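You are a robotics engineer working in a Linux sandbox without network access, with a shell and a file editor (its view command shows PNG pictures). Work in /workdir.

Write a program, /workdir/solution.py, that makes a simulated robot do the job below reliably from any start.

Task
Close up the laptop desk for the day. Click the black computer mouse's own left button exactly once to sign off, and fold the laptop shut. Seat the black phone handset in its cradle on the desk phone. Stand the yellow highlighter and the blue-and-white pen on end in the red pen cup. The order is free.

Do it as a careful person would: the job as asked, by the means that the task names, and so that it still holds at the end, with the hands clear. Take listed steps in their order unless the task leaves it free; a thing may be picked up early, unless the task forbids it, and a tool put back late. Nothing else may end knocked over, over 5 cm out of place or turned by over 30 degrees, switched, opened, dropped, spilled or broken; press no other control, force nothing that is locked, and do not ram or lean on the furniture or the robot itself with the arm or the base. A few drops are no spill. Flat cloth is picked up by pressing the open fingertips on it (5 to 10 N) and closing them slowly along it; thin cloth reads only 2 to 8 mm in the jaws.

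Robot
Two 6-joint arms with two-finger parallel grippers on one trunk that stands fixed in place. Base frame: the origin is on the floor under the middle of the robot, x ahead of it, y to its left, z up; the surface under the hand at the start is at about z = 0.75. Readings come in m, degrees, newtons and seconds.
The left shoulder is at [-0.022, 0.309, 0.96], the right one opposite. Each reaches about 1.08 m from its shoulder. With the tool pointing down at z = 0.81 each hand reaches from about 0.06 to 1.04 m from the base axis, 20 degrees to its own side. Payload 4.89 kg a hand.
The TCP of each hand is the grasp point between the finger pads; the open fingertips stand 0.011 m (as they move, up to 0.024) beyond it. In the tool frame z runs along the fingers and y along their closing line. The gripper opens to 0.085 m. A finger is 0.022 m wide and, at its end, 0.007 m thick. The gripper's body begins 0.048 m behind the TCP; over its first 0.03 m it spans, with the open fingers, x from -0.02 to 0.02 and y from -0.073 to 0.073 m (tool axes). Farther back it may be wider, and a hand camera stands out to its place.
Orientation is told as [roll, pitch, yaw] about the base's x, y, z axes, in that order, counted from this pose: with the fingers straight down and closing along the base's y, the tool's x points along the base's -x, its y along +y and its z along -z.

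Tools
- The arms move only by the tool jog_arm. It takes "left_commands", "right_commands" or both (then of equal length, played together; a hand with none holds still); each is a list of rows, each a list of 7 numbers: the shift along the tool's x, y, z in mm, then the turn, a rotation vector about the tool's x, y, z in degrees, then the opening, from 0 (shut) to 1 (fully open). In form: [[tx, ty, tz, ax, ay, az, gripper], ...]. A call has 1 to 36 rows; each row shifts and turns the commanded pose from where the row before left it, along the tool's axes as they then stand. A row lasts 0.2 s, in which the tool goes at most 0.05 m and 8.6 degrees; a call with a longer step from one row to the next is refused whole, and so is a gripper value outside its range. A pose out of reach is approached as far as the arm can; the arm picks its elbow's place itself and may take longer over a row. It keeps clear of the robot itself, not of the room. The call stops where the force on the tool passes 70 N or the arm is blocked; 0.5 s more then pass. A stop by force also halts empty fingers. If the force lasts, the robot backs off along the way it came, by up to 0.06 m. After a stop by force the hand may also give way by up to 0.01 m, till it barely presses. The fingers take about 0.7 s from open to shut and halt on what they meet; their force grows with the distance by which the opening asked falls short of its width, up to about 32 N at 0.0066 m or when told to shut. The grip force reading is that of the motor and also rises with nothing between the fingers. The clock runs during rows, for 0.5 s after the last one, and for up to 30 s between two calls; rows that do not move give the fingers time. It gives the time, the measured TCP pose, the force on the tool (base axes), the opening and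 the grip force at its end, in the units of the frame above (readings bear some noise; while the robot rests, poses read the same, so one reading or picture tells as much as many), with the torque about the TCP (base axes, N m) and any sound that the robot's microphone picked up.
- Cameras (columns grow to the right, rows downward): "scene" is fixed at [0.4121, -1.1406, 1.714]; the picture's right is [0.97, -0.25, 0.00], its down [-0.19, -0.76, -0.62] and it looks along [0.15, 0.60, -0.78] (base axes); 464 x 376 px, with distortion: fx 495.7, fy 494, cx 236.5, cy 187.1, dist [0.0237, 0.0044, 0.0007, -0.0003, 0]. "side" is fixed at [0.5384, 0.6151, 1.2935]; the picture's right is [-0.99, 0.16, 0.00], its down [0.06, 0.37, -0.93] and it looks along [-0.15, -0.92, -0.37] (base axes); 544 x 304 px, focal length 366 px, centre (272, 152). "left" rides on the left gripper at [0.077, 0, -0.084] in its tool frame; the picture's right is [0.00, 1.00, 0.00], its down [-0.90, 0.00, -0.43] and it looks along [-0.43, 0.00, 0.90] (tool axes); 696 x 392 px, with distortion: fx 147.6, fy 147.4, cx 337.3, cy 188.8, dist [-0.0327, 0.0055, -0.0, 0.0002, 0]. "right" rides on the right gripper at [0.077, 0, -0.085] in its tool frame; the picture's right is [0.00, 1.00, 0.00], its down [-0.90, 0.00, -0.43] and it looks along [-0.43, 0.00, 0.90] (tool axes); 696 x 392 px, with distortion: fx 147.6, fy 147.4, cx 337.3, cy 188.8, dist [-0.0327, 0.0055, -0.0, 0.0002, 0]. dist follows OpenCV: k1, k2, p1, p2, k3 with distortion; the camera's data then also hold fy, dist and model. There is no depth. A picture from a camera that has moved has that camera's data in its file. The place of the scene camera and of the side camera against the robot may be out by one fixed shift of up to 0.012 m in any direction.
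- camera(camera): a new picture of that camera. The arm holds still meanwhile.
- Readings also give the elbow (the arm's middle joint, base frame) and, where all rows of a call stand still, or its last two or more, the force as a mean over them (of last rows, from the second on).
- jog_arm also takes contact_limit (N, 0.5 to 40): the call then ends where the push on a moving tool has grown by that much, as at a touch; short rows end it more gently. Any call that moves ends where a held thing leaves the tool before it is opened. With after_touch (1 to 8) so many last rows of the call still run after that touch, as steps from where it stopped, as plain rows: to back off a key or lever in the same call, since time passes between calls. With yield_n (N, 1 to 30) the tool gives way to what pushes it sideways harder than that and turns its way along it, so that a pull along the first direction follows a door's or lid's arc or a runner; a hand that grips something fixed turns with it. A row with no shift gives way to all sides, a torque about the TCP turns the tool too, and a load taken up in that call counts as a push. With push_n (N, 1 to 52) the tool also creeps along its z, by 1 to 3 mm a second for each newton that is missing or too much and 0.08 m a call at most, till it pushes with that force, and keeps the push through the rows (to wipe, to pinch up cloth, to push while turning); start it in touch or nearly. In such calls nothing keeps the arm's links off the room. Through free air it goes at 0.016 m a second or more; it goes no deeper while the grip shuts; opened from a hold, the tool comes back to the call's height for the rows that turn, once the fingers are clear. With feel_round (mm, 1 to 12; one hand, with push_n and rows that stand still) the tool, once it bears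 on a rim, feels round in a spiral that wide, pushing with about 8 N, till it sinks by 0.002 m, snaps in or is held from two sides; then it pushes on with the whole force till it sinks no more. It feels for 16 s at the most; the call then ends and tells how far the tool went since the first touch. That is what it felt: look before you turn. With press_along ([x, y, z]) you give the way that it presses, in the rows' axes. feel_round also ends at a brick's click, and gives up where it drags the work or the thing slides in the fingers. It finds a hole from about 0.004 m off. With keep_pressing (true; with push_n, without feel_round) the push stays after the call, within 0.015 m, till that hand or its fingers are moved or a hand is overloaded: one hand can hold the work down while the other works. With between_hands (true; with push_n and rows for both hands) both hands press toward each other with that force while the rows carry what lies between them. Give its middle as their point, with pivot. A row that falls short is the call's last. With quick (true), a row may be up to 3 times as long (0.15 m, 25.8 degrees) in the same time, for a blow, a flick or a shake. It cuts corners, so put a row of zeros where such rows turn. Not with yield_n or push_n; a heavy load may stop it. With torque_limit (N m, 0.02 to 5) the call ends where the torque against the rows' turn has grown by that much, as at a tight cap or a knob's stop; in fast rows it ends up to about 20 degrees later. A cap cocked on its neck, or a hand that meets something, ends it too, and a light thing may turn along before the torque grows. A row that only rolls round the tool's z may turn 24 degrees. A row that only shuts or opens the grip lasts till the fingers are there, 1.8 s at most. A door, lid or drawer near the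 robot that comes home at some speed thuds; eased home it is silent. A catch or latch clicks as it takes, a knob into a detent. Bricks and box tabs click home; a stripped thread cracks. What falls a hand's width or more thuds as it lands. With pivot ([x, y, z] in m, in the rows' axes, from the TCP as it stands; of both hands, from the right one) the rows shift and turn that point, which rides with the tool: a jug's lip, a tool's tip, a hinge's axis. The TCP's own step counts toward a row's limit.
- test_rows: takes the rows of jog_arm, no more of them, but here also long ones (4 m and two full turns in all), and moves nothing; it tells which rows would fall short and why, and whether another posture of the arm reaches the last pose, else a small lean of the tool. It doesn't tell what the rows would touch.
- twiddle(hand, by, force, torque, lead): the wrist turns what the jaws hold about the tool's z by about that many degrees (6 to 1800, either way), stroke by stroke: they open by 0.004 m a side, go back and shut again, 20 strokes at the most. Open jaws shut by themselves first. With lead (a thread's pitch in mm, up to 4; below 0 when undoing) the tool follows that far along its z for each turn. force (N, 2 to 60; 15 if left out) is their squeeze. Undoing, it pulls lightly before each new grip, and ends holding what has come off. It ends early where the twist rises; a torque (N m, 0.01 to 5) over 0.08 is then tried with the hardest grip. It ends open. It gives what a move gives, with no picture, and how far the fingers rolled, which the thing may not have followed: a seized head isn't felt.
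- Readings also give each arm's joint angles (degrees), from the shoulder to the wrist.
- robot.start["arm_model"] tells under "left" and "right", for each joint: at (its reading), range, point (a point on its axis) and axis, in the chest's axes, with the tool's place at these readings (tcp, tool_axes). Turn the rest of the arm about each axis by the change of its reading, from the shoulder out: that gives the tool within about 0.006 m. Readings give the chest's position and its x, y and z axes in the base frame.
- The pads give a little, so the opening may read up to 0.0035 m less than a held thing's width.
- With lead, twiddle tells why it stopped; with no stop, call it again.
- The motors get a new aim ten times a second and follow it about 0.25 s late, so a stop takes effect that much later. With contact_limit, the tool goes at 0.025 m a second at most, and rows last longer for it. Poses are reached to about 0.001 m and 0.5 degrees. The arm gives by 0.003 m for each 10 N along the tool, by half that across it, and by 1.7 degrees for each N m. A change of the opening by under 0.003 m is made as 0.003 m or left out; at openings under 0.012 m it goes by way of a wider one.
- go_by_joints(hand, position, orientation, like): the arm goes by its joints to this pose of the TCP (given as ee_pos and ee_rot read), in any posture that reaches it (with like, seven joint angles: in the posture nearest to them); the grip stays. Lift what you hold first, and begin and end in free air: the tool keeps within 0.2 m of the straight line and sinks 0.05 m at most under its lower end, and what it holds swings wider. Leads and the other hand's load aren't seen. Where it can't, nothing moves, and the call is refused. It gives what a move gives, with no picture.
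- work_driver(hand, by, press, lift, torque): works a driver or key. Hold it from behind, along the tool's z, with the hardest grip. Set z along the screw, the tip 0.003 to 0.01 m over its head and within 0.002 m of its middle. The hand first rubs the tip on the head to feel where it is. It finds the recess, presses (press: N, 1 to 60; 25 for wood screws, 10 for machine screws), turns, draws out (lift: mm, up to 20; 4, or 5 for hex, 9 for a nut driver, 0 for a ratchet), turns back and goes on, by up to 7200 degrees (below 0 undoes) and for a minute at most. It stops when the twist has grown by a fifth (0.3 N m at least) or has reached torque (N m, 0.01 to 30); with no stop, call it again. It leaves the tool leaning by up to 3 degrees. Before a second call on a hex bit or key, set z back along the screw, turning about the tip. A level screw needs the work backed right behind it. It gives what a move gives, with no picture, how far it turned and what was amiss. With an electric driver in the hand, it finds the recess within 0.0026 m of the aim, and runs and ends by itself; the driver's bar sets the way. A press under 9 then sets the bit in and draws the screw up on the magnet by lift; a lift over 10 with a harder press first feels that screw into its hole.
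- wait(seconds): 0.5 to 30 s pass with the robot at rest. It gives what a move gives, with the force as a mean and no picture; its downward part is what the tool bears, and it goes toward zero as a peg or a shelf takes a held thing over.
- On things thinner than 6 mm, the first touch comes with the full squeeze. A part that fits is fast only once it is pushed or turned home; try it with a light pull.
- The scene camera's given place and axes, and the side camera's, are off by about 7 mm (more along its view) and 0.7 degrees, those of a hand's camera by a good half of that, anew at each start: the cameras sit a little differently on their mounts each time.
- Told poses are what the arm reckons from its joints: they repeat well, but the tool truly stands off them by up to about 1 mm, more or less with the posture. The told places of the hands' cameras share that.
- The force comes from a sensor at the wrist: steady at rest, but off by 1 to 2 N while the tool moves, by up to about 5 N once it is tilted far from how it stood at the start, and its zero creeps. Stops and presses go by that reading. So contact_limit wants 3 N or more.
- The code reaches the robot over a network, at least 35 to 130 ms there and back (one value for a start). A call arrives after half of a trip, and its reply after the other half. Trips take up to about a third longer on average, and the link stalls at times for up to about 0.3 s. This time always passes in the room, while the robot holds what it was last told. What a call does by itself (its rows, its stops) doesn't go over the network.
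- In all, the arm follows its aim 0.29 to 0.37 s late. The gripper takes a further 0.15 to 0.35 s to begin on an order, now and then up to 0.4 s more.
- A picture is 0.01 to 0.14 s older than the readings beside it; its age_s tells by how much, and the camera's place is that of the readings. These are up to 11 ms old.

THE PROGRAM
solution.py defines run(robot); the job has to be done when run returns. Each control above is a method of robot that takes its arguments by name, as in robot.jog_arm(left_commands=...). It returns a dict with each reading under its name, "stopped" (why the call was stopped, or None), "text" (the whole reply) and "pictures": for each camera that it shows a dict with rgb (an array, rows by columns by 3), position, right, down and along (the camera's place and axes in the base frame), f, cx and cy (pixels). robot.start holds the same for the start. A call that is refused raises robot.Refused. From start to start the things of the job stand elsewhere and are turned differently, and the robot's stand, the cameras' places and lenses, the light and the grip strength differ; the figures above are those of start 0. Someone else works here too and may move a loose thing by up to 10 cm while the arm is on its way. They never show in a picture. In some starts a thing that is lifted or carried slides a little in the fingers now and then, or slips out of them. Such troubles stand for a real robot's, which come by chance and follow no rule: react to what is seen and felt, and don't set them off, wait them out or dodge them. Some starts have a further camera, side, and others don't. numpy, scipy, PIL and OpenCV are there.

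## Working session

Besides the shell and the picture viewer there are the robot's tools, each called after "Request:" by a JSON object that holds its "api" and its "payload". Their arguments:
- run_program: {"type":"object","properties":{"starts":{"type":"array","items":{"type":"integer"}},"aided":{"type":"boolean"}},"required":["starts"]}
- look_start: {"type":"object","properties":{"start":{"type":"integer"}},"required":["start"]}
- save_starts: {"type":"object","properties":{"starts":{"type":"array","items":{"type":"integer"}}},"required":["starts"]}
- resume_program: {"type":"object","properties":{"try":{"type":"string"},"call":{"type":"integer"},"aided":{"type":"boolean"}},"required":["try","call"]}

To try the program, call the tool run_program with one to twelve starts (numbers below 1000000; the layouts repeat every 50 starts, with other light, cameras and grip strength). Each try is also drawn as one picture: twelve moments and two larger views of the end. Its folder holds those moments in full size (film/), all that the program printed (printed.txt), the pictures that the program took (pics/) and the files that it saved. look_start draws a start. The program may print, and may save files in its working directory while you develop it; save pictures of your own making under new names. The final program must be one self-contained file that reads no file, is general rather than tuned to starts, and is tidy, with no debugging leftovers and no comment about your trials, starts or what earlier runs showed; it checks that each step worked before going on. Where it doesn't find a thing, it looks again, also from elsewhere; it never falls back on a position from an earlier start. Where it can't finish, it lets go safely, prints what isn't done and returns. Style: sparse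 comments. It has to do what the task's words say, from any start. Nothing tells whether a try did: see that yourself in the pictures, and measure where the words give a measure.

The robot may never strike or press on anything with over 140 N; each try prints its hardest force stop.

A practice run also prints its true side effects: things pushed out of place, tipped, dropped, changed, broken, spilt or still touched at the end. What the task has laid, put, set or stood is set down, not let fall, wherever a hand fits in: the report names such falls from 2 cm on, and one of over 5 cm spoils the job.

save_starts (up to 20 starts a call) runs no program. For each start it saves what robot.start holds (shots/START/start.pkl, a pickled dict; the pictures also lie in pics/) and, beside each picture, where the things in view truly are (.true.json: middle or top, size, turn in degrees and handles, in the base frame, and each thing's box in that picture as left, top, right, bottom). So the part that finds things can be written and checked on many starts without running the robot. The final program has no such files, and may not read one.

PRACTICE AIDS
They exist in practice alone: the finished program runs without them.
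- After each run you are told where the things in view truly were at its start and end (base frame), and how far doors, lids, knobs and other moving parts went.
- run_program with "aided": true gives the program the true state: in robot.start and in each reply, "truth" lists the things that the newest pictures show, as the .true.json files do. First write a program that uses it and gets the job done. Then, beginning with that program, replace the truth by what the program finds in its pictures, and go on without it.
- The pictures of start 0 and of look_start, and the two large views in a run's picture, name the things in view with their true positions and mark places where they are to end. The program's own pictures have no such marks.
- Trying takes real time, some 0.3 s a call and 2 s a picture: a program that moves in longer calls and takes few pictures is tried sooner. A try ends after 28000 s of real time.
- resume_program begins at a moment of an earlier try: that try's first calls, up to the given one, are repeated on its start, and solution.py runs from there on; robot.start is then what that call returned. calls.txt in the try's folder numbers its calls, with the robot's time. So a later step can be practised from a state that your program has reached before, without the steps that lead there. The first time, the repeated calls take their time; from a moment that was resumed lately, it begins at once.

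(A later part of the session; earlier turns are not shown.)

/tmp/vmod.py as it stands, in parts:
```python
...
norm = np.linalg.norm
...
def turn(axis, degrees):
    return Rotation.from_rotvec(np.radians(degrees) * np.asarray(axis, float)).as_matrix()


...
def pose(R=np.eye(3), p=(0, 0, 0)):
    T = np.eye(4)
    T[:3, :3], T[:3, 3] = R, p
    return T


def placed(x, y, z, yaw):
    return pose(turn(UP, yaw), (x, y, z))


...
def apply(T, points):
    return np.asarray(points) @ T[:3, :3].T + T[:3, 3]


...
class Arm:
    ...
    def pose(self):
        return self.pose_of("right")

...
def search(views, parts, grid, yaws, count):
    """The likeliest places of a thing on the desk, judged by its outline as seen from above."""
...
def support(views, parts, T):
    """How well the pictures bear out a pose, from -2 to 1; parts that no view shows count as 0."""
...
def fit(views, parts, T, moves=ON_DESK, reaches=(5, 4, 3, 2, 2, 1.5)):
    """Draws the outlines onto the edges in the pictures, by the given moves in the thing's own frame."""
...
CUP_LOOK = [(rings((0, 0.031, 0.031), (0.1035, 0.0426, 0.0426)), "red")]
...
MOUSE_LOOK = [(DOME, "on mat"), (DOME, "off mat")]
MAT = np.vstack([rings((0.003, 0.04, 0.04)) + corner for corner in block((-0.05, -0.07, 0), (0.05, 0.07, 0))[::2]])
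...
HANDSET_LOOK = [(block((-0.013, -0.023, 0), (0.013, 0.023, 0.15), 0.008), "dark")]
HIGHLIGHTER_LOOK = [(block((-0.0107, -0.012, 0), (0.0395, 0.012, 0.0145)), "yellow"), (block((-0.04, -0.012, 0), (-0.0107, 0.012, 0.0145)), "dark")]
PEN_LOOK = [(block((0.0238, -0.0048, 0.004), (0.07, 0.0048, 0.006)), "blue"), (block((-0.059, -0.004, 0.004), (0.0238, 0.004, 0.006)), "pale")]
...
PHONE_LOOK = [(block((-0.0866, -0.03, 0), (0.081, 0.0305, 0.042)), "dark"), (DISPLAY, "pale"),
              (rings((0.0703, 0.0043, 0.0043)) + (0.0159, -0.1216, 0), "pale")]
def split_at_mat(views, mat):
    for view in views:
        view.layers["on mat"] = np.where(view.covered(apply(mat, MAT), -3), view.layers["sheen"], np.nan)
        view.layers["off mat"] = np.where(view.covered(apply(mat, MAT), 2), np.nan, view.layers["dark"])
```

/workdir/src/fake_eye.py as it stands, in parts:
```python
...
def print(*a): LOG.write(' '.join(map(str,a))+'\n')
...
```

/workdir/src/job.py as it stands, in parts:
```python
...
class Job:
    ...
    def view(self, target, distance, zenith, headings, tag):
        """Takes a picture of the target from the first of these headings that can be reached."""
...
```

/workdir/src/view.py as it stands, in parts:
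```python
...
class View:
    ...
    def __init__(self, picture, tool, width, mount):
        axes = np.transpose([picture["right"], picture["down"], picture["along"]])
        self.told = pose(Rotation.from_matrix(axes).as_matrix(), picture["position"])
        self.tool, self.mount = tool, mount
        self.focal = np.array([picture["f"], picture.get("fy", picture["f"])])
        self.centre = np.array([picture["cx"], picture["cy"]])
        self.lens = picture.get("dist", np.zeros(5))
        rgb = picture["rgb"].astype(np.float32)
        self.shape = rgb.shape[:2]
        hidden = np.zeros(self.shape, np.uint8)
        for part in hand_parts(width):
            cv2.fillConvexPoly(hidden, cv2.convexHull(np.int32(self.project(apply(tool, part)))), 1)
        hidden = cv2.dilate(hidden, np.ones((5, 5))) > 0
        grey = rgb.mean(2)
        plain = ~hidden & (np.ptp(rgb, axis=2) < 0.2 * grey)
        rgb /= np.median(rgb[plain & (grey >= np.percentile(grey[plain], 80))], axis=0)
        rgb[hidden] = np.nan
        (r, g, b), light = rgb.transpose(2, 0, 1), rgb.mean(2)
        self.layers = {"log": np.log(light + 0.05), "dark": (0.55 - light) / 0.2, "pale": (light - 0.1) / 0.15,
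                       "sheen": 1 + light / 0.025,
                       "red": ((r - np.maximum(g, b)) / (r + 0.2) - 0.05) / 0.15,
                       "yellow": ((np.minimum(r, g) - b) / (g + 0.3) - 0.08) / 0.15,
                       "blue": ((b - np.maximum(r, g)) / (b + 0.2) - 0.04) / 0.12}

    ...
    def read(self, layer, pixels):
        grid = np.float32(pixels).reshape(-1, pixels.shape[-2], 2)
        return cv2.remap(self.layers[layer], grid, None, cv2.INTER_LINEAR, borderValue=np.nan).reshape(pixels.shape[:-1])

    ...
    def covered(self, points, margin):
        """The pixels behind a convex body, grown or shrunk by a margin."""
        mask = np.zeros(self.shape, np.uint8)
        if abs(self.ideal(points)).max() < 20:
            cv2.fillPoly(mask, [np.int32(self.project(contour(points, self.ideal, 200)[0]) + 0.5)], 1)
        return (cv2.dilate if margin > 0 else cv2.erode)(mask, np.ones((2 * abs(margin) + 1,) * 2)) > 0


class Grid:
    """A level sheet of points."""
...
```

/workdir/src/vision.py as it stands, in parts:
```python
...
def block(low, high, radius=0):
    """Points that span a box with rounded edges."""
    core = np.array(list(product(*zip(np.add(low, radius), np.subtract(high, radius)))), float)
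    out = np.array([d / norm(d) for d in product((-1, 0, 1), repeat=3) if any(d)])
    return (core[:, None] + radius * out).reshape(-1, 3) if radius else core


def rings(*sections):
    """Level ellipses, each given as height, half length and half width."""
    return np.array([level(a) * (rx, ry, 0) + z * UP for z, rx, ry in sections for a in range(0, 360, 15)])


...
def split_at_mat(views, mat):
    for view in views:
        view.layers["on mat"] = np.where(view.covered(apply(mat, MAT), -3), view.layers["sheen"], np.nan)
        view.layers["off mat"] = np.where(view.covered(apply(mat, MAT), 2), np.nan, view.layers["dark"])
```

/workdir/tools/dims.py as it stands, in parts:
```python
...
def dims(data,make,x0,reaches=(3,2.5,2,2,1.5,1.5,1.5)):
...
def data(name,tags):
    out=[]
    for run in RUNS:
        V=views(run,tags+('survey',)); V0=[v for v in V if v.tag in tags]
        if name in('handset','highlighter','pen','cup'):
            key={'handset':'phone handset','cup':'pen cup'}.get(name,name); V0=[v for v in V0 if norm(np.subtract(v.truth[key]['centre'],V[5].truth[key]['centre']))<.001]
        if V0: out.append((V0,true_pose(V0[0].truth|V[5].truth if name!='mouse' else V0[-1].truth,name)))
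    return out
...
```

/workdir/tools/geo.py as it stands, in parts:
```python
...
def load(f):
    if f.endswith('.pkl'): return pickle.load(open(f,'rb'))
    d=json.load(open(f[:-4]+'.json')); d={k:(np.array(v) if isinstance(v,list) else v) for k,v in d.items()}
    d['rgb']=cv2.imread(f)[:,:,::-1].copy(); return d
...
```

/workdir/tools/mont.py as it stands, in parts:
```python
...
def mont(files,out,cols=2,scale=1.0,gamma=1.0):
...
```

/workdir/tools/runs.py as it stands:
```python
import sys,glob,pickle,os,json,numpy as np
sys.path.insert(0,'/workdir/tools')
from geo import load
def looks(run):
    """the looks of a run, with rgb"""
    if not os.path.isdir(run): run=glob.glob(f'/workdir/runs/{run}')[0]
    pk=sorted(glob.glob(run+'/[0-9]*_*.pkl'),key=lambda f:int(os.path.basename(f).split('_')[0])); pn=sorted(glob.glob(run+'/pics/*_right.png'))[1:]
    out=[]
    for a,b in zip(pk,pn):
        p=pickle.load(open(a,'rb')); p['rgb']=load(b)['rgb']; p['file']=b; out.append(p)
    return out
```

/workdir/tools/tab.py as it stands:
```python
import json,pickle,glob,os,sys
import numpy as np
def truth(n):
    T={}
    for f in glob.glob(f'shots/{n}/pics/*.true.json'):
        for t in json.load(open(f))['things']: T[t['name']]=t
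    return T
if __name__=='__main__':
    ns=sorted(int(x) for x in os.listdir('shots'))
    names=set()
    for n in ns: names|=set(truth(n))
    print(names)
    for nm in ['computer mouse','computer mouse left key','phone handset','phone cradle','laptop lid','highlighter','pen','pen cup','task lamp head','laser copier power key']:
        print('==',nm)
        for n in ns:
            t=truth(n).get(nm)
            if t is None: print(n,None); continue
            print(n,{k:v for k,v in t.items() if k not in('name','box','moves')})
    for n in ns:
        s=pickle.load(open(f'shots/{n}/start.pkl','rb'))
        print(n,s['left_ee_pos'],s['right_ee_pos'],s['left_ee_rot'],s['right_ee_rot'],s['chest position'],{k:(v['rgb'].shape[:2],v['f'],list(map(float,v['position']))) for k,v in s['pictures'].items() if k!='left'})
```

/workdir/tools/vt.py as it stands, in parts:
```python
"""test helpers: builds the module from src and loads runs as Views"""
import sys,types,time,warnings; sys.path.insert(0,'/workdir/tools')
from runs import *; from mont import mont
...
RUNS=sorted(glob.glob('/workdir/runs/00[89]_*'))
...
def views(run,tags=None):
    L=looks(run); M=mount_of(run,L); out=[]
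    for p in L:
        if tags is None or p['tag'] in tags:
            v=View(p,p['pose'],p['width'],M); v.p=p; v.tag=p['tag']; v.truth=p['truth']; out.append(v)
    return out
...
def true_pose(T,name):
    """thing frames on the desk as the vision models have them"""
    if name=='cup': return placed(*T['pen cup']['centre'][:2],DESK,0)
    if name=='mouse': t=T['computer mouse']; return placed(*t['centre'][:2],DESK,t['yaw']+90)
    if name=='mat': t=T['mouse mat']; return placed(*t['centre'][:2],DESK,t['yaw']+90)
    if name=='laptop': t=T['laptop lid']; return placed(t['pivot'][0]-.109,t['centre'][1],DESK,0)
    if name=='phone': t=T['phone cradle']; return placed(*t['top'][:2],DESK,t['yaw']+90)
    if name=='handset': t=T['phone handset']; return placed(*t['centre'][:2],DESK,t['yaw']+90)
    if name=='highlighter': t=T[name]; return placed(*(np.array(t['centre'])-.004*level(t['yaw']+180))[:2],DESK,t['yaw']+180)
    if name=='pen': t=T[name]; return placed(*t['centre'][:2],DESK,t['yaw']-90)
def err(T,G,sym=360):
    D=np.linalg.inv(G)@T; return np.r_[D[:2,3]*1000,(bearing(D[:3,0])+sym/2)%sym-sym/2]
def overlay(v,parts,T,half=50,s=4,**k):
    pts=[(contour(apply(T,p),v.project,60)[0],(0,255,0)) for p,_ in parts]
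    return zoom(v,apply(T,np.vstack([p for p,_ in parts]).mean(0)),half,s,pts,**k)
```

```bash
cd /workdir && cat > /tmp/a.py <<'E'
import sys; sys.path.insert(0,'/workdir/tools')
from vt import *
from tab import truth
np.set_printoptions(precision=3,suppress=True)
for run in RUNS:
    L=[pickle.load(open(f,'rb')) for f in sorted(glob.glob(run+'/[0-9]*_*.pkl'),key=lambda f:int(os.path.basename(f).split('_')[0]))]
    first=dict(truth(int(run.split('start')[1]))); out=[]; done=set()
    for p in L:
        for k,t in p['truth'].items():
            if 'centre' not in t or k in done or 'key' in k or 'cap' in k or k=='laptop lid': continue
            first.setdefault(k,t)
            d=np.subtract(t['centre'],first[k]['centre'])
            if norm(d)>.004: done.add(k); out.append('%s@%s %s'%(k,p['tag'],d))
    print(run[-8:],out)
E
python3 /tmp/a.py; ls runs/009_start4 | head -80; cat runs/009_start4/printed.txt | tail -30
```

```text
8_start0 []
8_start1 ['phone handset@handset lifted [0.    0.    0.057]', 'highlighter@highlighter lifted [0.    0.    0.061]', 'pen@pen lifted [-0.001  0.     0.059]']
8_start2 ['phone handset@handset lifted [-0.001  0.     0.06 ]', 'highlighter@highlighter lifted [0.   0.   0.06]', 'pen@pen lifted [0.    0.    0.059]']
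_start11 ['phone handset@handset lifted [-0.001  0.     0.06 ]', 'highlighter@highlighter lifted [-0.001  0.     0.06 ]', 'pen@pen lifted [-0.001  0.     0.06 ]']
_start12 ['phone handset@handset lifted [0.   0.   0.06]', 'highlighter@highlighter lifted [0.   0.   0.06]', 'pen@pen lifted [0.    0.    0.059]']
_start13 ['phone handset@handset lifted [0.001 0.001 0.06 ]', 'highlighter@highlighter lifted [-0.001  0.     0.06 ]', 'pen@pen lifted [0.   0.   0.06]']
9_start3 ['phone handset@handset lifted [0.001 0.001 0.059]', 'highlighter@highlighter lifted [-0.001  0.     0.06 ]', 'pen@pen lifted [0.019 0.01  0.   ]']
9_start4 ['phone handset@handset lifted [0.   0.   0.06]', 'highlighter@highlighter lifted [0.01  0.002 0.   ]', 'pen@pen lifted [0.    0.    0.059]']
9_start5 ['phone handset@handset lifted [0.   0.   0.06]', 'highlighter@highlighter lifted [-0.001 -0.001  0.06 ]', 'pen@pen lifted [0.    0.    0.059]']
9_start6 ['phone handset@laptop shut [-0.015 -0.003  0.   ]', 'highlighter@highlighter lifted [0.003 0.001 0.005]', 'pen@pen lifted [0.    0.    0.059]']
9_start7 ['phone handset@handset lifted [ 0.    -0.001  0.06 ]', 'highlighter@highlighter lifted [0.   0.   0.06]', 'pen@pen lifted [0.   0.   0.06]']
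9_start8 ['phone handset@handset lifted [-0.001  0.     0.06 ]', 'highlighter@highlighter lifted [-0.001  0.     0.06 ]', 'pen@pen lifted [0.    0.    0.059]']
9_start9 ['phone handset@handset lifted [0.   0.   0.06]', 'highlighter@highlighter lifted [-0.001 -0.001  0.06 ]', 'pen@pen lifted [0.   0.   0.06]']
01_survey.pkl
02_survey.pkl
03_survey.pkl
04_survey.pkl
05_survey.pkl
06_survey.pkl
07_mouse.pkl
08_mouse.pkl
09_mouse.pkl
10_mouse_hover.pkl
11_laptop_shut.pkl
12_phone.pkl
13_handset.pkl
14_handset.pkl
15_handset.pkl
16_handset_hover.pkl
17_handset_open.pkl
18_handset_shut.pkl
19_handset_lifted.pkl
20_cradle_before.pkl
21_cradle_over.pkl
22_cradle_in.pkl
23_setback.pkl
24_setback_open.pkl
25_setback_up.pkl
26_phone.pkl
27_setback.pkl
28_setback_open.pkl
29_setback_up.pkl
30_phone.pkl
31_setback.pkl
32_setback_open.pkl
33_setback_up.pkl
34_phone.pkl
35_setback.pkl
36_setback_open.pkl
37_setback_up.pkl
38_cup.pkl
39_highlighter.pkl
40_highlighter_hover.pkl
41_highlighter_open.pkl
42_highlighter_shut.pkl
43_highlighter_lifted.pkl
44_setback.pkl
45_setback_open.pkl
46_setback_up.pkl
47_cup.pkl
48_highlighter.pkl
49_highlighter_hover.pkl
50_highlighter_open.pkl
51_highlighter_shut.pkl
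52_highlighter_lifted.pkl
53_cup_over.pkl
54_cup_in.pkl
55_cup_after.pkl
56_cup.pkl
57_pen.pkl
58_pen_hover.pkl
59_pen_open.pkl
60_pen_shut.pkl
61_pen_lifted.pkl
62_cup_over.pkl
63_cup_in.pkl
64_cup_after.pkl
65_cup_end.pkl
calls.txt
film
film.png
log.txt
pics
printed.txt
solution.py
```

```bash
cd /workdir && cat > /tmp/a.py <<'E'
import sys; sys.path.insert(0,'/workdir/tools')
from vt import *
rng=np.random.default_rng(0)
J={'cup':(CUP_LOOK,[0],1,('cup',)),'mouse':(MOUSE_LOOK[:1],range(-90,90,15),180,('mouse',)),'phone':(PHONE_LOOK,range(-90,91,5),360,('phone',)),'handset':(HANDSET_LOOK,range(0,180,20),180,('handset',)),'highlighter':(HIGHLIGHTER_LOOK,range(0,360,12),360,('highlighter',)),'pen':(PEN_LOOK,range(0,360,5),360,('pen',))}
R=[views(r) for r in RUNS]
for name in sys.argv[1:] or J:
    parts,yaws,sym,tags=J[name]; print('==',name)
    for run,A in zip(RUNS,R):
        i=[k for k,v in enumerate(A) if v.tag in tags]
        if not i: continue
        V=[A[k] for k in i if k<i[0]+3]; H=[v for v in A if v.tag in(name+' hover','cradle over'*(name=='phone'))][:1]
        tr=true_pose(V[-1].truth,name); t=time.time()
        if name=='mouse': split_at_mat(V+H,fit(V,[(MAT,'dark')],true_pose(V[-1].truth,'mat')))
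        c=tr[:2,3]+rng.uniform(-.05,.05,2); G=Grid(c-.16,c+.16,.004)
        C=search(V,parts,G,list(yaws),12); t1=time.time()
        C2=[fit(V,parts,T,reaches=(5,3,3)) for T in C]; S=np.array([support(V,parts,T) for T in C2])
        good=np.array([norm(err(T,tr,sym)[:2])<15 for T in C2])
        T=fit(V,parts,C2[S.argmax()]); s=''
        if H: T2=fit(H,parts,T); T3=fit(V+H,parts,T); s='hover %s %.2f all %s'%(err(T2,tr,sym),support(H,parts,T),err(T3,tr,sym))
        print(run[-7:],len(V),'rank',good.argmax() if good.any() else None,'S %.2f other %.2f'%(support(V,parts,T),S[~good].max(initial=-9)),err(T,tr,sym),s)
E
python3 /tmp/a.py
```

```text
bash:  3029 Killed                     python3 /tmp/a.py
```

```bash
cd /workdir && sed -i 's/^R=\[views(r) for r in RUNS\]//; s/for run,A in zip(RUNS,R):/for run in RUNS:\n        A=views(run,tags+(name+" hover","cradle over"))/' /tmp/a.py && python3 /tmp/a.py
```

```text
== cup
_start1 2 rank 0 S 0.98 other -0.28 [ 1.8 -0.3 -0.1] 
_start2 2 rank 0 S 0.98 other -0.28 [1.2 1.5 0.4] 
start11 2 rank 0 S 0.98 other -0.28 [0.5 0.4 0.4] 
start12 2 rank 0 S 0.98 other -0.26 [-0.8  0.9 -0.1] 
start13 2 rank 0 S 0.98 other -0.28 [-1.   0.4  0.5] 
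_start3 3 rank 0 S 0.99 other 0.00 [ 0.  -0.8 -0.5] 
_start4 3 rank 0 S 0.99 other -0.27 [ 0.4 -1.4 -0. ] 
_start5 2 rank 0 S 0.98 other -0.23 [ 0.2  0.  -0.3] 
_start6 3 rank 0 S 0.99 other -0.27 [-0.4  0.8 -0.5] 
_start7 2 rank 0 S 0.98 other -0.29 [-1.   0.5 -0.2] 
_start8 2 rank 0 S 0.98 other -0.29 [0.8 0.3 0.3] 
_start9 2 rank 0 S 0.98 other -0.28 [-0.7 -0.8 -0.5] 
== mouse
_start0 3 rank 2 S 0.43 other 0.43 [-43.   70.8  46.8] hover [-43.3  69.9  48.5] 0.34 all [-42.6  70.4  49. ]
_start1 3 rank 0 S 0.56 other 0.46 [ 0.8 -1.  -0.5] hover [ 0.7 -0.8 -1.1] 0.40 all [ 0.7 -0.9 -0.6]
_start2 3 rank 2 S 0.57 other 0.55 [ 0.8 -1.  -0.1] hover [ 1.6 -0.7 -1.2] 0.50 all [ 1.  -0.9 -0.2]
start11 3 rank 2 S 0.44 other 0.44 [-55.4  43.6  42.7] hover [-54.5  44.6  44.4] 0.34 all [-55.   44.   42.8]
start12 3 rank 3 S 0.45 other 0.39 [-86.7  51.6  50.3] hover [-84.3  54.1  55.7] 0.23 all [-85.5  53.   54.6]
start13 3 rank 0 S 0.57 other 0.30 [-0.5  0.9 -0.1] hover [-0.2  0.8 -0.2] 0.66 all [-0.4  0.9 -0. ]
_start3 3 rank 2 S 0.53 other 0.44 [ 0.3 -0.8  0.1] hover [ 1.3  0.4 -0.5] 0.38 all [ 0.7 -0.3 -0.3]
_start4 3 rank 0 S 0.53 other 0.37 [-0.1 -0.6 -0.1] hover [ 0.  -0.5 -0.8] 0.38 all [-0.1 -0.6 -0.2]
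_start5 3 rank 0 S 0.60 other 0.39 [ 1.4 -0.4 -0.3] hover [ 0.9 -0.7 -0.3] 0.54 all [ 1.2 -0.5 -0.4]
_start6 3 rank 9 S 0.60 other 0.57 [-38.   74.3 -51.8] hover [-37.3  74.7 -53.4] 0.55 all [-37.6  75.  -54.3]
_start7 3 rank 1 S 0.59 other 0.46 [-0.3  0.8 -0.1] hover [ 0.   1.1 -1. ] 0.42 all [-0.3  0.9 -0.2]
_start8 3 rank 1 S 0.60 other 0.39 [ 0.8 -0.1  0.3] hover [ 1.4  0.2 -0.4] 0.48 all [ 0.9 -0.   0.2]
_start9 3 rank 3 S 0.64 other 0.42 [-0.1 -0.6  0.1] hover [ 0.3 -0.5 -0.6] 0.58 all [-0.  -0.6 -0.1]
== phone
_start0 1 rank 0 S 0.69 other 0.26 [ 0.2  1.7 -0.1] 
_start1 1 rank 0 S 0.74 other 0.30 [0.3 1.2 0.1] hover [ 3.9 -0.3 -1.5] 0.58 all [ 0.9  0.9 -0.1]
_start2 1 rank 0 S 0.73 other 0.28 [-0.2  1.1 -0.2] hover [-0.8  1.1  0.2] 0.69 all [-0.4  1.1  0. ]
start11 1 rank 0 S 0.70 other 0.14 [-0.1 -0.4 -0.1] hover [ 1.9 -1.2 -0.7] 0.65 all [ 0.7 -0.7 -0.2]
start12 1 rank 0 S 0.72 other 0.26 [ 0.4 -0.9  0. ] hover [ 3.7 -1.7 -1.4] 0.61 all [ 1.9 -1.1 -0.5]
start13 1 rank 0 S 0.69 other 0.19 [-2.1 -0.   0.1] hover [ 0.1 -0.7 -0.4] 0.67 all [-1.4 -0.2  0.1]
_start3 2 rank 0 S 0.79 other 0.29 [ 0.4 -0.3  0. ] hover [ 1.  -0.2  0.1] 0.65 all [ 0.6 -0.2  0.1]
_start4 2 rank 0 S 0.76 other 0.16 [-1.4 -0.8  0.2] hover [ 0.  -0.8  0.1] 0.66 all [-0.9 -0.8  0.3]
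_start5 1 rank 0 S 0.73 other 0.16 [-1.4  1.5  0.2] hover [-0.2  1.2  0.1] 0.67 all [-0.7  1.4  0.2]
_start6 2 rank 0 S 0.73 other 0.30 [-0.6  1.   0. ] hover [ 0.8  0.2 -0.5] 0.67 all [-0.1  0.9 -0.1]
_start7 1 rank 0 S 0.75 other 0.19 [-2.9  0.   0.1] hover [-2.6  0.1  0. ] 0.71 all [-2.7  0.1  0.1]
_start8 1 rank 0 S 0.74 other 0.23 [-0.9  0.3  0.1] hover [ 0.9 -0.1 -0.7] 0.67 all [-0.6  0.3  0. ]
_start9 1 rank 0 S 0.73 other 0.23 [0.4 0.5 0. ] hover [ 1.   0.2 -0.3] 0.66 all [ 0.5  0.4 -0.1]
== handset
_start0 3 rank 1 S 0.27 other 0.12 [ -3.4   0.2 -60. ] hover [ -3.4  -1.2 -26.8] 0.18 all [ -5.5   0.8 -52.5]
_start1 3 rank 0 S 0.42 other 0.21 [-2.8  0.6  4.8] hover [-3.7  0.6 12.4] 0.40 all [-2.7  0.9  7. ]
_start2 3 rank 0 S 0.38 other 0.13 [ 0.6 -2.9 11.5] hover [ 2.3 -2.2  2.8] 0.15 all [ 0.9 -2.9 10.5]
start11 3 rank 0 S 0.73 other 0.08 [-0.2 -0.2  2.2] hover [-1.9  0.3  0.8] 0.59 all [-0.4  0.   2.4]
start12 2 rank 0 S 0.44 other 0.28 [ 1.6 -1.4 -0.8] hover [ 7.8 -1.9  4.4] 0.18 all [ 1.9 -1.5 -0. ]
start13 3 rank 0 S 0.63 other 0.12 [0.  0.4 3.7] hover [1.2 0.2 1.7] 0.42 all [0.3 0.3 3.9]
_start3 3 rank 0 S 0.62 other 0.00 [-0.4  0.4 -4.4] hover [-1.5  1.6  1.1] 0.39 all [-1.2  0.5 -1.3]
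_start4 3 rank 4 S 0.28 other 0.22 [ 0.3  0.7 -7.2] hover [-1.6  0.9  2.2] 0.42 all [ 0.2  0.8 -6.9]
_start5 3 rank 0 S 0.45 other 0.11 [ 0.2  0.9 -3.5] hover [ 2.1  1.1 -1.5] 0.51 all [ 1.3  1.2 -3.6]
_start6 3 rank 0 S 0.08 other 0.14 [-7.7 -4.2 83.4] hover [-11.1  -2.5  70. ] -0.05 all [-10.8  -5.7  82.5]
_start7 3 rank 0 S 0.42 other 0.10 [ 2.1  1.6 -4.3] hover [ 3.7  1.7 -0.4] 0.30 all [ 2.2  1.6 -3.4]
_start8 3 rank 0 S 0.48 other 0.14 [ 1.6 -1.6  5.8] hover [ 2.7 -1.8  4.2] 0.56 all [ 1.8 -1.6  5.6]
_start9 3 rank 0 S 0.67 other 0.17 [ 0.2 -1.  -2.7] hover [-2.  -0.8 -0.7] 0.60 all [-1.1 -0.9 -2.8]
== highlighter
_start1 1 rank 0 S 0.90 other 0.33 [ 1.3 -1.   0.2] hover [ 0.8 -0.4 -0.1] 0.50 all [ 1.2 -0.7  0.3]
_start2 1 rank 0 S 0.88 other 0.32 [1.5 0.5 0.2] hover [1.1 0.5 0.4] 0.64 all [1.4 0.5 0.3]
start11 1 rank 0 S 0.91 other 0.33 [-0.2 -0.6  0.4] hover [-0.5 -0.5  0.4] 0.59 all [-0.3 -0.5  0.4]
start12 1 rank 0 S 0.90 other 0.33 [ 1.1 -2.6  0.7] hover [ 2.1 -1.7  0.1] 0.56 all [ 1.4 -2.2  0.8]
start13 1 rank 0 S 0.91 other 0.32 [-1.7  1.   0.1] hover [-0.3  0.6  0.3] 0.61 all [-1.1  0.8  0.1]
_start3 1 rank 0 S 0.90 other 0.32 [0.4 0.6 0.5] hover [0.9 0.7 0.3] 0.65 all [0.6 0.7 0.4]
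_start4 2 rank None S 0.54 other 0.53 [ 19.1   0.2 174.7] hover [ 18.7   1.3 173.4] 0.60 all [ 19.    0.8 173.7]
_start5 1 rank 0 S 0.91 other 0.32 [-0.5 -0.8 -0.2] hover [ 0.1 -0.4  0.3] 0.64 all [-0.3 -0.5  0.2]
_start6 2 rank 0 S 0.93 other 0.33 [  8.4  -0.5 174.7] hover [  9.9  -0.2 173.5] 0.56 all [  8.8  -0.3 173.9]
_start7 1 rank 0 S 0.89 other 0.32 [-0.5 -0.3  0.4] hover [-0.6  0.2  0.1] 0.49 all [-0.5 -0.1  0.6]
_start8 1 rank 0 S 0.69 other 0.33 [0.5 0.  1.3] hover [0.2 1.3 0. ] 0.38 all [0.4 0.8 0.6]
_start9 1 rank 0 S 0.90 other 0.32 [-1.  -0.2  0.6] hover [-1.1 -0.3  0.6] 0.64 all [-1.  -0.2  0.6]
== pen
_start1 1 rank 0 S 0.92 other 0.46 [ 0.2 -0.7 -0.4] hover [-0.2 -0.8 -0.5] 0.91 all [-0.  -0.8 -0.4]
_start2 1 rank 0 S 0.91 other 0.48 [ 0.6 -0.8 -0.3] hover [ 1.1 -1.4 -0.4] 0.91 all [ 0.9 -1.2 -0.3]
start11 1 rank 0 S 0.92 other 0.46 [-0.8 -0.1 -0.2] hover [-0.4 -1.1 -0.4] 0.92 all [-0.6 -0.7 -0.4]
start12 1 rank 0 S 0.92 other 0.46 [-2.2 -1.1 -0.2] hover [ 1.1 -2.  -0.5] 0.81 all [ 0.2 -1.6 -0.4]
start13 1 rank 0 S 0.93 other 0.48 [-0.2  0.6 -0.2] hover [ 1.   1.  -0.3] 0.92 all [ 0.4  0.8 -0.2]
_start3 2 rank 0 S 0.44 other 0.40 [  0.6   0.9 179.9] hover [  6.3  -7.7 176.4] -0.12 all [  0.6   0.9 179.9]
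_start4 1 rank 0 S 0.91 other 0.46 [-1.3  1.  -0.4] hover [-1.2  0.2 -0.5] 0.92 all [-1.2  0.6 -0.5]
_start5 1 rank 0 S 0.93 other 0.46 [-0.5 -0.   0.1] hover [-0.3 -0.7 -0.2] 0.91 all [-0.4 -0.4 -0.1]
_start6 1 rank 0 S 0.92 other 0.48 [ 0.3 -0.3  0. ] hover [ 0.6  0.2 -0.3] 0.93 all [ 0.4 -0.  -0.1]
_start7 1 rank 0 S 0.92 other 0.47 [ 0.2  1.  -0.2] hover [ 0.2  0.6 -0.4] 0.93 all [ 0.2  0.8 -0.3]
_start8 1 rank 0 S 0.92 other 0.48 [ 1.4 -0.6 -0.3] hover [ 1.6  0.2 -0.6] 0.92 all [ 1.5 -0.2 -0.5]
_start9 1 rank 0 S 0.92 other 0.48 [-0.3  1.  -0. ] hover [-0.6  0.8 -0.2] 0.93 all [-0.5  0.9 -0.1]
```

```bash
cd /workdir && cat > /tmp/a.py <<'E'
import sys; sys.path.insert(0,'/workdir/tools')
from vt import *
ims=[]
for k in (0,2,7,9,10):
    A=views(RUNS[k],('handset','handset hover','handset lifted'))[:5]; tr=true_pose(A[0].truth,'handset')
    for v in A:
        t=v.truth['phone handset']; T=placed(*t['centre'][:2],t['centre'][2]-.075,t['yaw']+90)
        ims.append(overlay(v,HANDSET_LOOK,T,60,3,gamma=.7))
mont(ims,'v/a.png',5,1)
E
python3 /tmp/a.py
```

```text
(no output)
```

View /workdir/v/a.png

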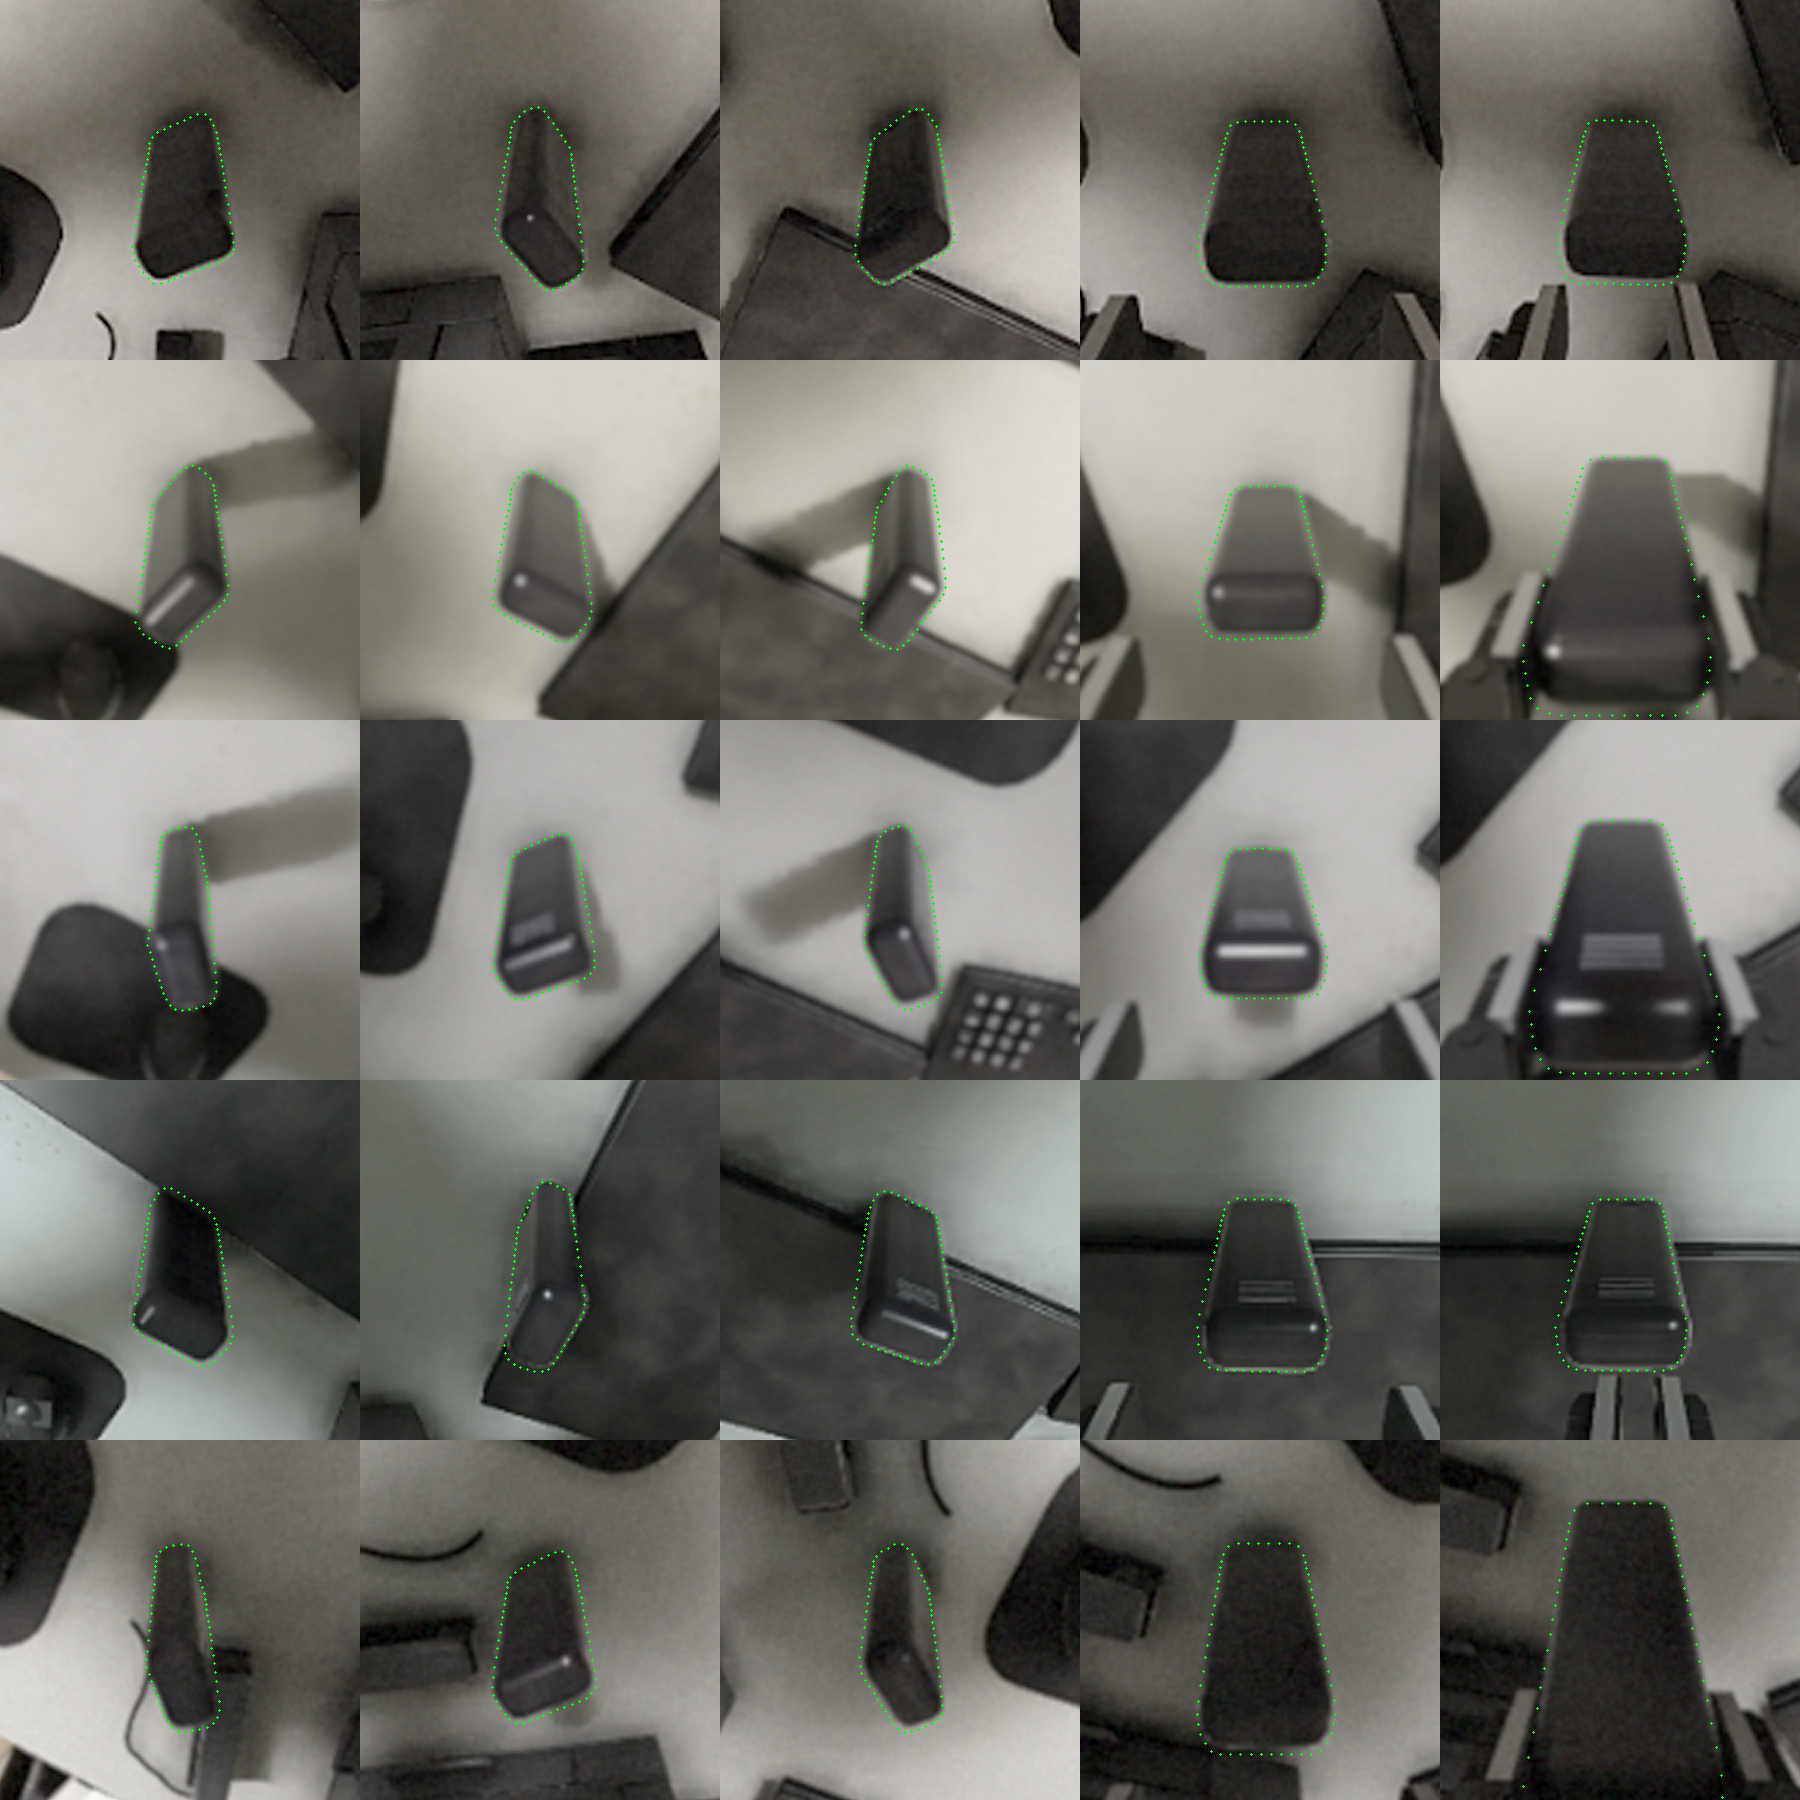

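```bash
cd /workdir && python3 - <<'E'
s=open('src/view.py').read()
s=s.replace('''"dark": (0.55 - light) / 0.2,''','''"dark": (0.78 - np.sqrt(light)) / 0.16,''')
s=s.replace('''                       "sheen": 1 + light / 0.025,\n''','')
open('src/view.py','w').write(s)
s=open('src/vision.py').read()
a=s.index('        view.layers["on mat"]'); b=s.index('        view.layers["off mat"]')
s=s[:a]+'''        inside = view.covered(apply(mat, MAT), -3) & np.isfinite(view.layers["log"])
        log, share = (cv2.GaussianBlur(np.float32(np.where(inside, a, 0)), (0, 0), 4) for a in (view.layers["log"], 1))
        view.layers["on mat"] = np.where(inside, 3 + (view.layers["log"] - log / (share + 1e-6)) / 0.13, np.nan)
'''+s[b:]
open('src/vision.py','w').write(s)
E
cat > /tmp/b.py <<'E'
import sys; sys.path.insert(0,'/workdir/tools')
from dims import *
D=data('handset',('handset','handset hover')); dims(D,lambda x:[(block((-x[0],-x[1],x[4]),(x[0],x[1],x[2]),x[3]),'dark')],(.013,.023,.15,.008,0))
D=data('laptop',('survey',))
def mk(x): return [(block((x[0],-x[2],0),(x[1],x[2],x[3])),'dark'),(apply(pose(turn(Y,75),(.109,0,.024)),block((x[4],-x[5],x[6]),(0,x[5],.005))),'dark')]
dims(D,mk,(-.11,.11,.175,.018,-.22,.175,-.005))
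D=data('mouse',('mouse','mouse hover'))
for V,T in D: split_at_mat(V,fit(V,[(MAT,'dark')],true_pose(V[-1].truth,'mat')))
dims(D,lambda x:[(rings(*((x[0]+x[1]*np.sin(a),x[2]*np.cos(a),x[3]*np.cos(a)) for a in np.linspace(-0.7,1.3,7)))+(x[4],0,0),'on mat')],(.0135,.0175,.054,.0307,0))
D=data('phone',('phone','laptop shut','handset'))
def mk(x): return [(block((x[0],-0.03,0),(x[1],x[2],.042)),'dark')]
dims(D,mk,(-.0866,.081,.0305))
E
python3 /tmp/b.py; python3 /tmp/a.py >/dev/null 2>&1; cat > /tmp/c.py <<'E'
import sys; sys.path.insert(0,'/workdir/tools')
from vt import *
rng=np.random.default_rng(0)
for tags in (('survey',),('mouse',),('mouse hover',)):
  print(tags)
  for run in RUNS:
    V=views(run,tags); tr=true_pose(V[-1].truth,'mouse'); parts=MOUSE_LOOK[:1]
    split_at_mat(V,fit(V,[(MAT,'dark')],true_pose(V[-1].truth,'mat')))
    c=tr[:2,3]+rng.uniform(-.05,.05,2); G=Grid(c-.16,c+.16,.004)
    C=search(V,parts,G,list(range(-90,90,15)),12)
    C2=[fit(V,parts,T,reaches=(5,3,3)) for T in C]; S=np.array([support(V,parts,T) for T in C2])
    good=np.array([norm(err(T,tr,180)[:2])<15 for T in C2]); T=fit(V,parts,C2[S.argmax()])
    print(run[-7:],len(V),'rank',good.argmax() if good.any() else None,'S %.2f other %.2f'%(support(V,parts,T),S[~good].max(initial=-9)),err(T,tr,180))
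E
python3 /tmp/c.py
```

```text
rms 0.37 x [ 0.0117  0.0216  0.1478  0.0069 -0.0021]
rms 0.36 x [-0.1057  0.1109  0.174   0.013  -0.215   0.1747  0.0001]
rms 0.5 x [0.0139 0.0187 0.0536 0.0307 0.0005]
rms 0.41 x [-0.0862  0.0805  0.0301]
('survey',)
_start0 6 rank 0 S 0.56 other 0.26 [ 1.3 -1.4  0.4]
_start1 6 rank 0 S 0.44 other 0.22 [ 0.2 -2.3 -1.6]
_start2 6 rank 0 S 0.67 other 0.30 [ 0.5 -2.2 -2.2]
start11 6 rank 0 S 0.60 other 0.24 [-0.7 -1.7 -2.3]
start12 6 rank 0 S 0.40 other 0.27 [-1.7 -3.9 -5.2]
start13 6 rank 0 S 0.48 other 0.25 [-1.2  0.6 -0.4]
_start3 6 rank 0 S 0.47 other 0.26 [-0.2 -2.5 -0.9]
_start4 6 rank 0 S 0.56 other 0.31 [-1.3 -1.8 -2.1]
_start5 6 rank 0 S 0.65 other 0.32 [ 0.5 -1.2 -1.3]
_start6 6 rank 0 S 0.58 other 0.29 [ 0.3  0.2 -0.8]
_start7 6 rank 0 S 0.39 other 0.24 [-0.7 -0.8 -0.6]
_start8 6 rank 0 S 0.47 other 0.23 [ 1.2 -0.6 -0.4]
_start9 6 rank 0 S 0.62 other 0.26 [-0.9 -1.9 -1.7]
('mouse',)
_start0 3 rank 0 S 0.14 other 0.12 [-31.6 -52.3  48.4]
_start1 3 rank 0 S 0.61 other 0.12 [ 0.8 -0.9 -0.8]
_start2 3 rank 0 S 0.65 other 0.13 [ 0.9 -1.   0.1]
start11 3 rank 2 S 0.12 other 0.16 [-30.   16.8 -58.3]
start12 3 rank 0 S 0.35 other 0.12 [ 0.2 -0.5  0.5]
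start13 3 rank 0 S 0.08 other 0.08 [44.4 78.2 43.1]
_start3 3 rank 0 S 0.60 other 0.12 [ 0.5 -0.8 -0.3]
_start4 3 rank 0 S 0.61 other 0.18 [-0.  -0.6 -0. ]
_start5 3 rank 0 S 0.68 other 0.17 [ 1.4 -0.4 -0.2]
_start6 3 rank 0 S 0.45 other 0.13 [ 0.7  0.8 -0.4]
_start7 3 rank 0 S 0.63 other 0.11 [-0.2  0.8 -0.2]
_start8 3 rank 0 S 0.67 other 0.12 [ 0.8 -0.1  0.2]
_start9 3 rank 1 S 0.71 other 0.08 [-0.1 -0.5 -0. ]
('mouse hover',)
_start0 1 rank 0 S 0.11 other 0.23 [-6.6 13.8 34. ]
_start1 1 rank 0 S 0.32 other 0.22 [ 3.1 -8.5 17.2]
_start2 1 rank 0 S 0.20 other 0.13 [ 4.3 -8.1 19.2]
start11 1 rank 0 S 0.18 other 0.16 [ 47.7  42.4 -17.9]
start12 1 rank None S 0.27 other 0.24 [ 32.2 -12.6 -40.6]
start13 1 rank 0 S 0.12 other 0.16 [-4.3 34.3 61.4]
_start3 1 rank 1 S 0.04 other 0.12 [29.7 18.6 59.8]
_start4 1 rank 0 S 0.27 other 0.27 [-22.3 -24.7  46.5]
_start5 1 rank 0 S 0.24 other 0.18 [  5.3  54.1 -62.5]
_start6 1 rank 0 S 0.12 other 0.21 [ 14.8 -22.9  60.8]
_start7 1 rank 0 S 0.13 other 0.16 [-41.3  70.5 -89.8]
_start8 1 rank 0 S 0.21 other 0.22 [-13.4  24.   88.1]
_start9 1 rank 0 S 0.11 other 0.21 [  2.7   8.2 -29.7]
```

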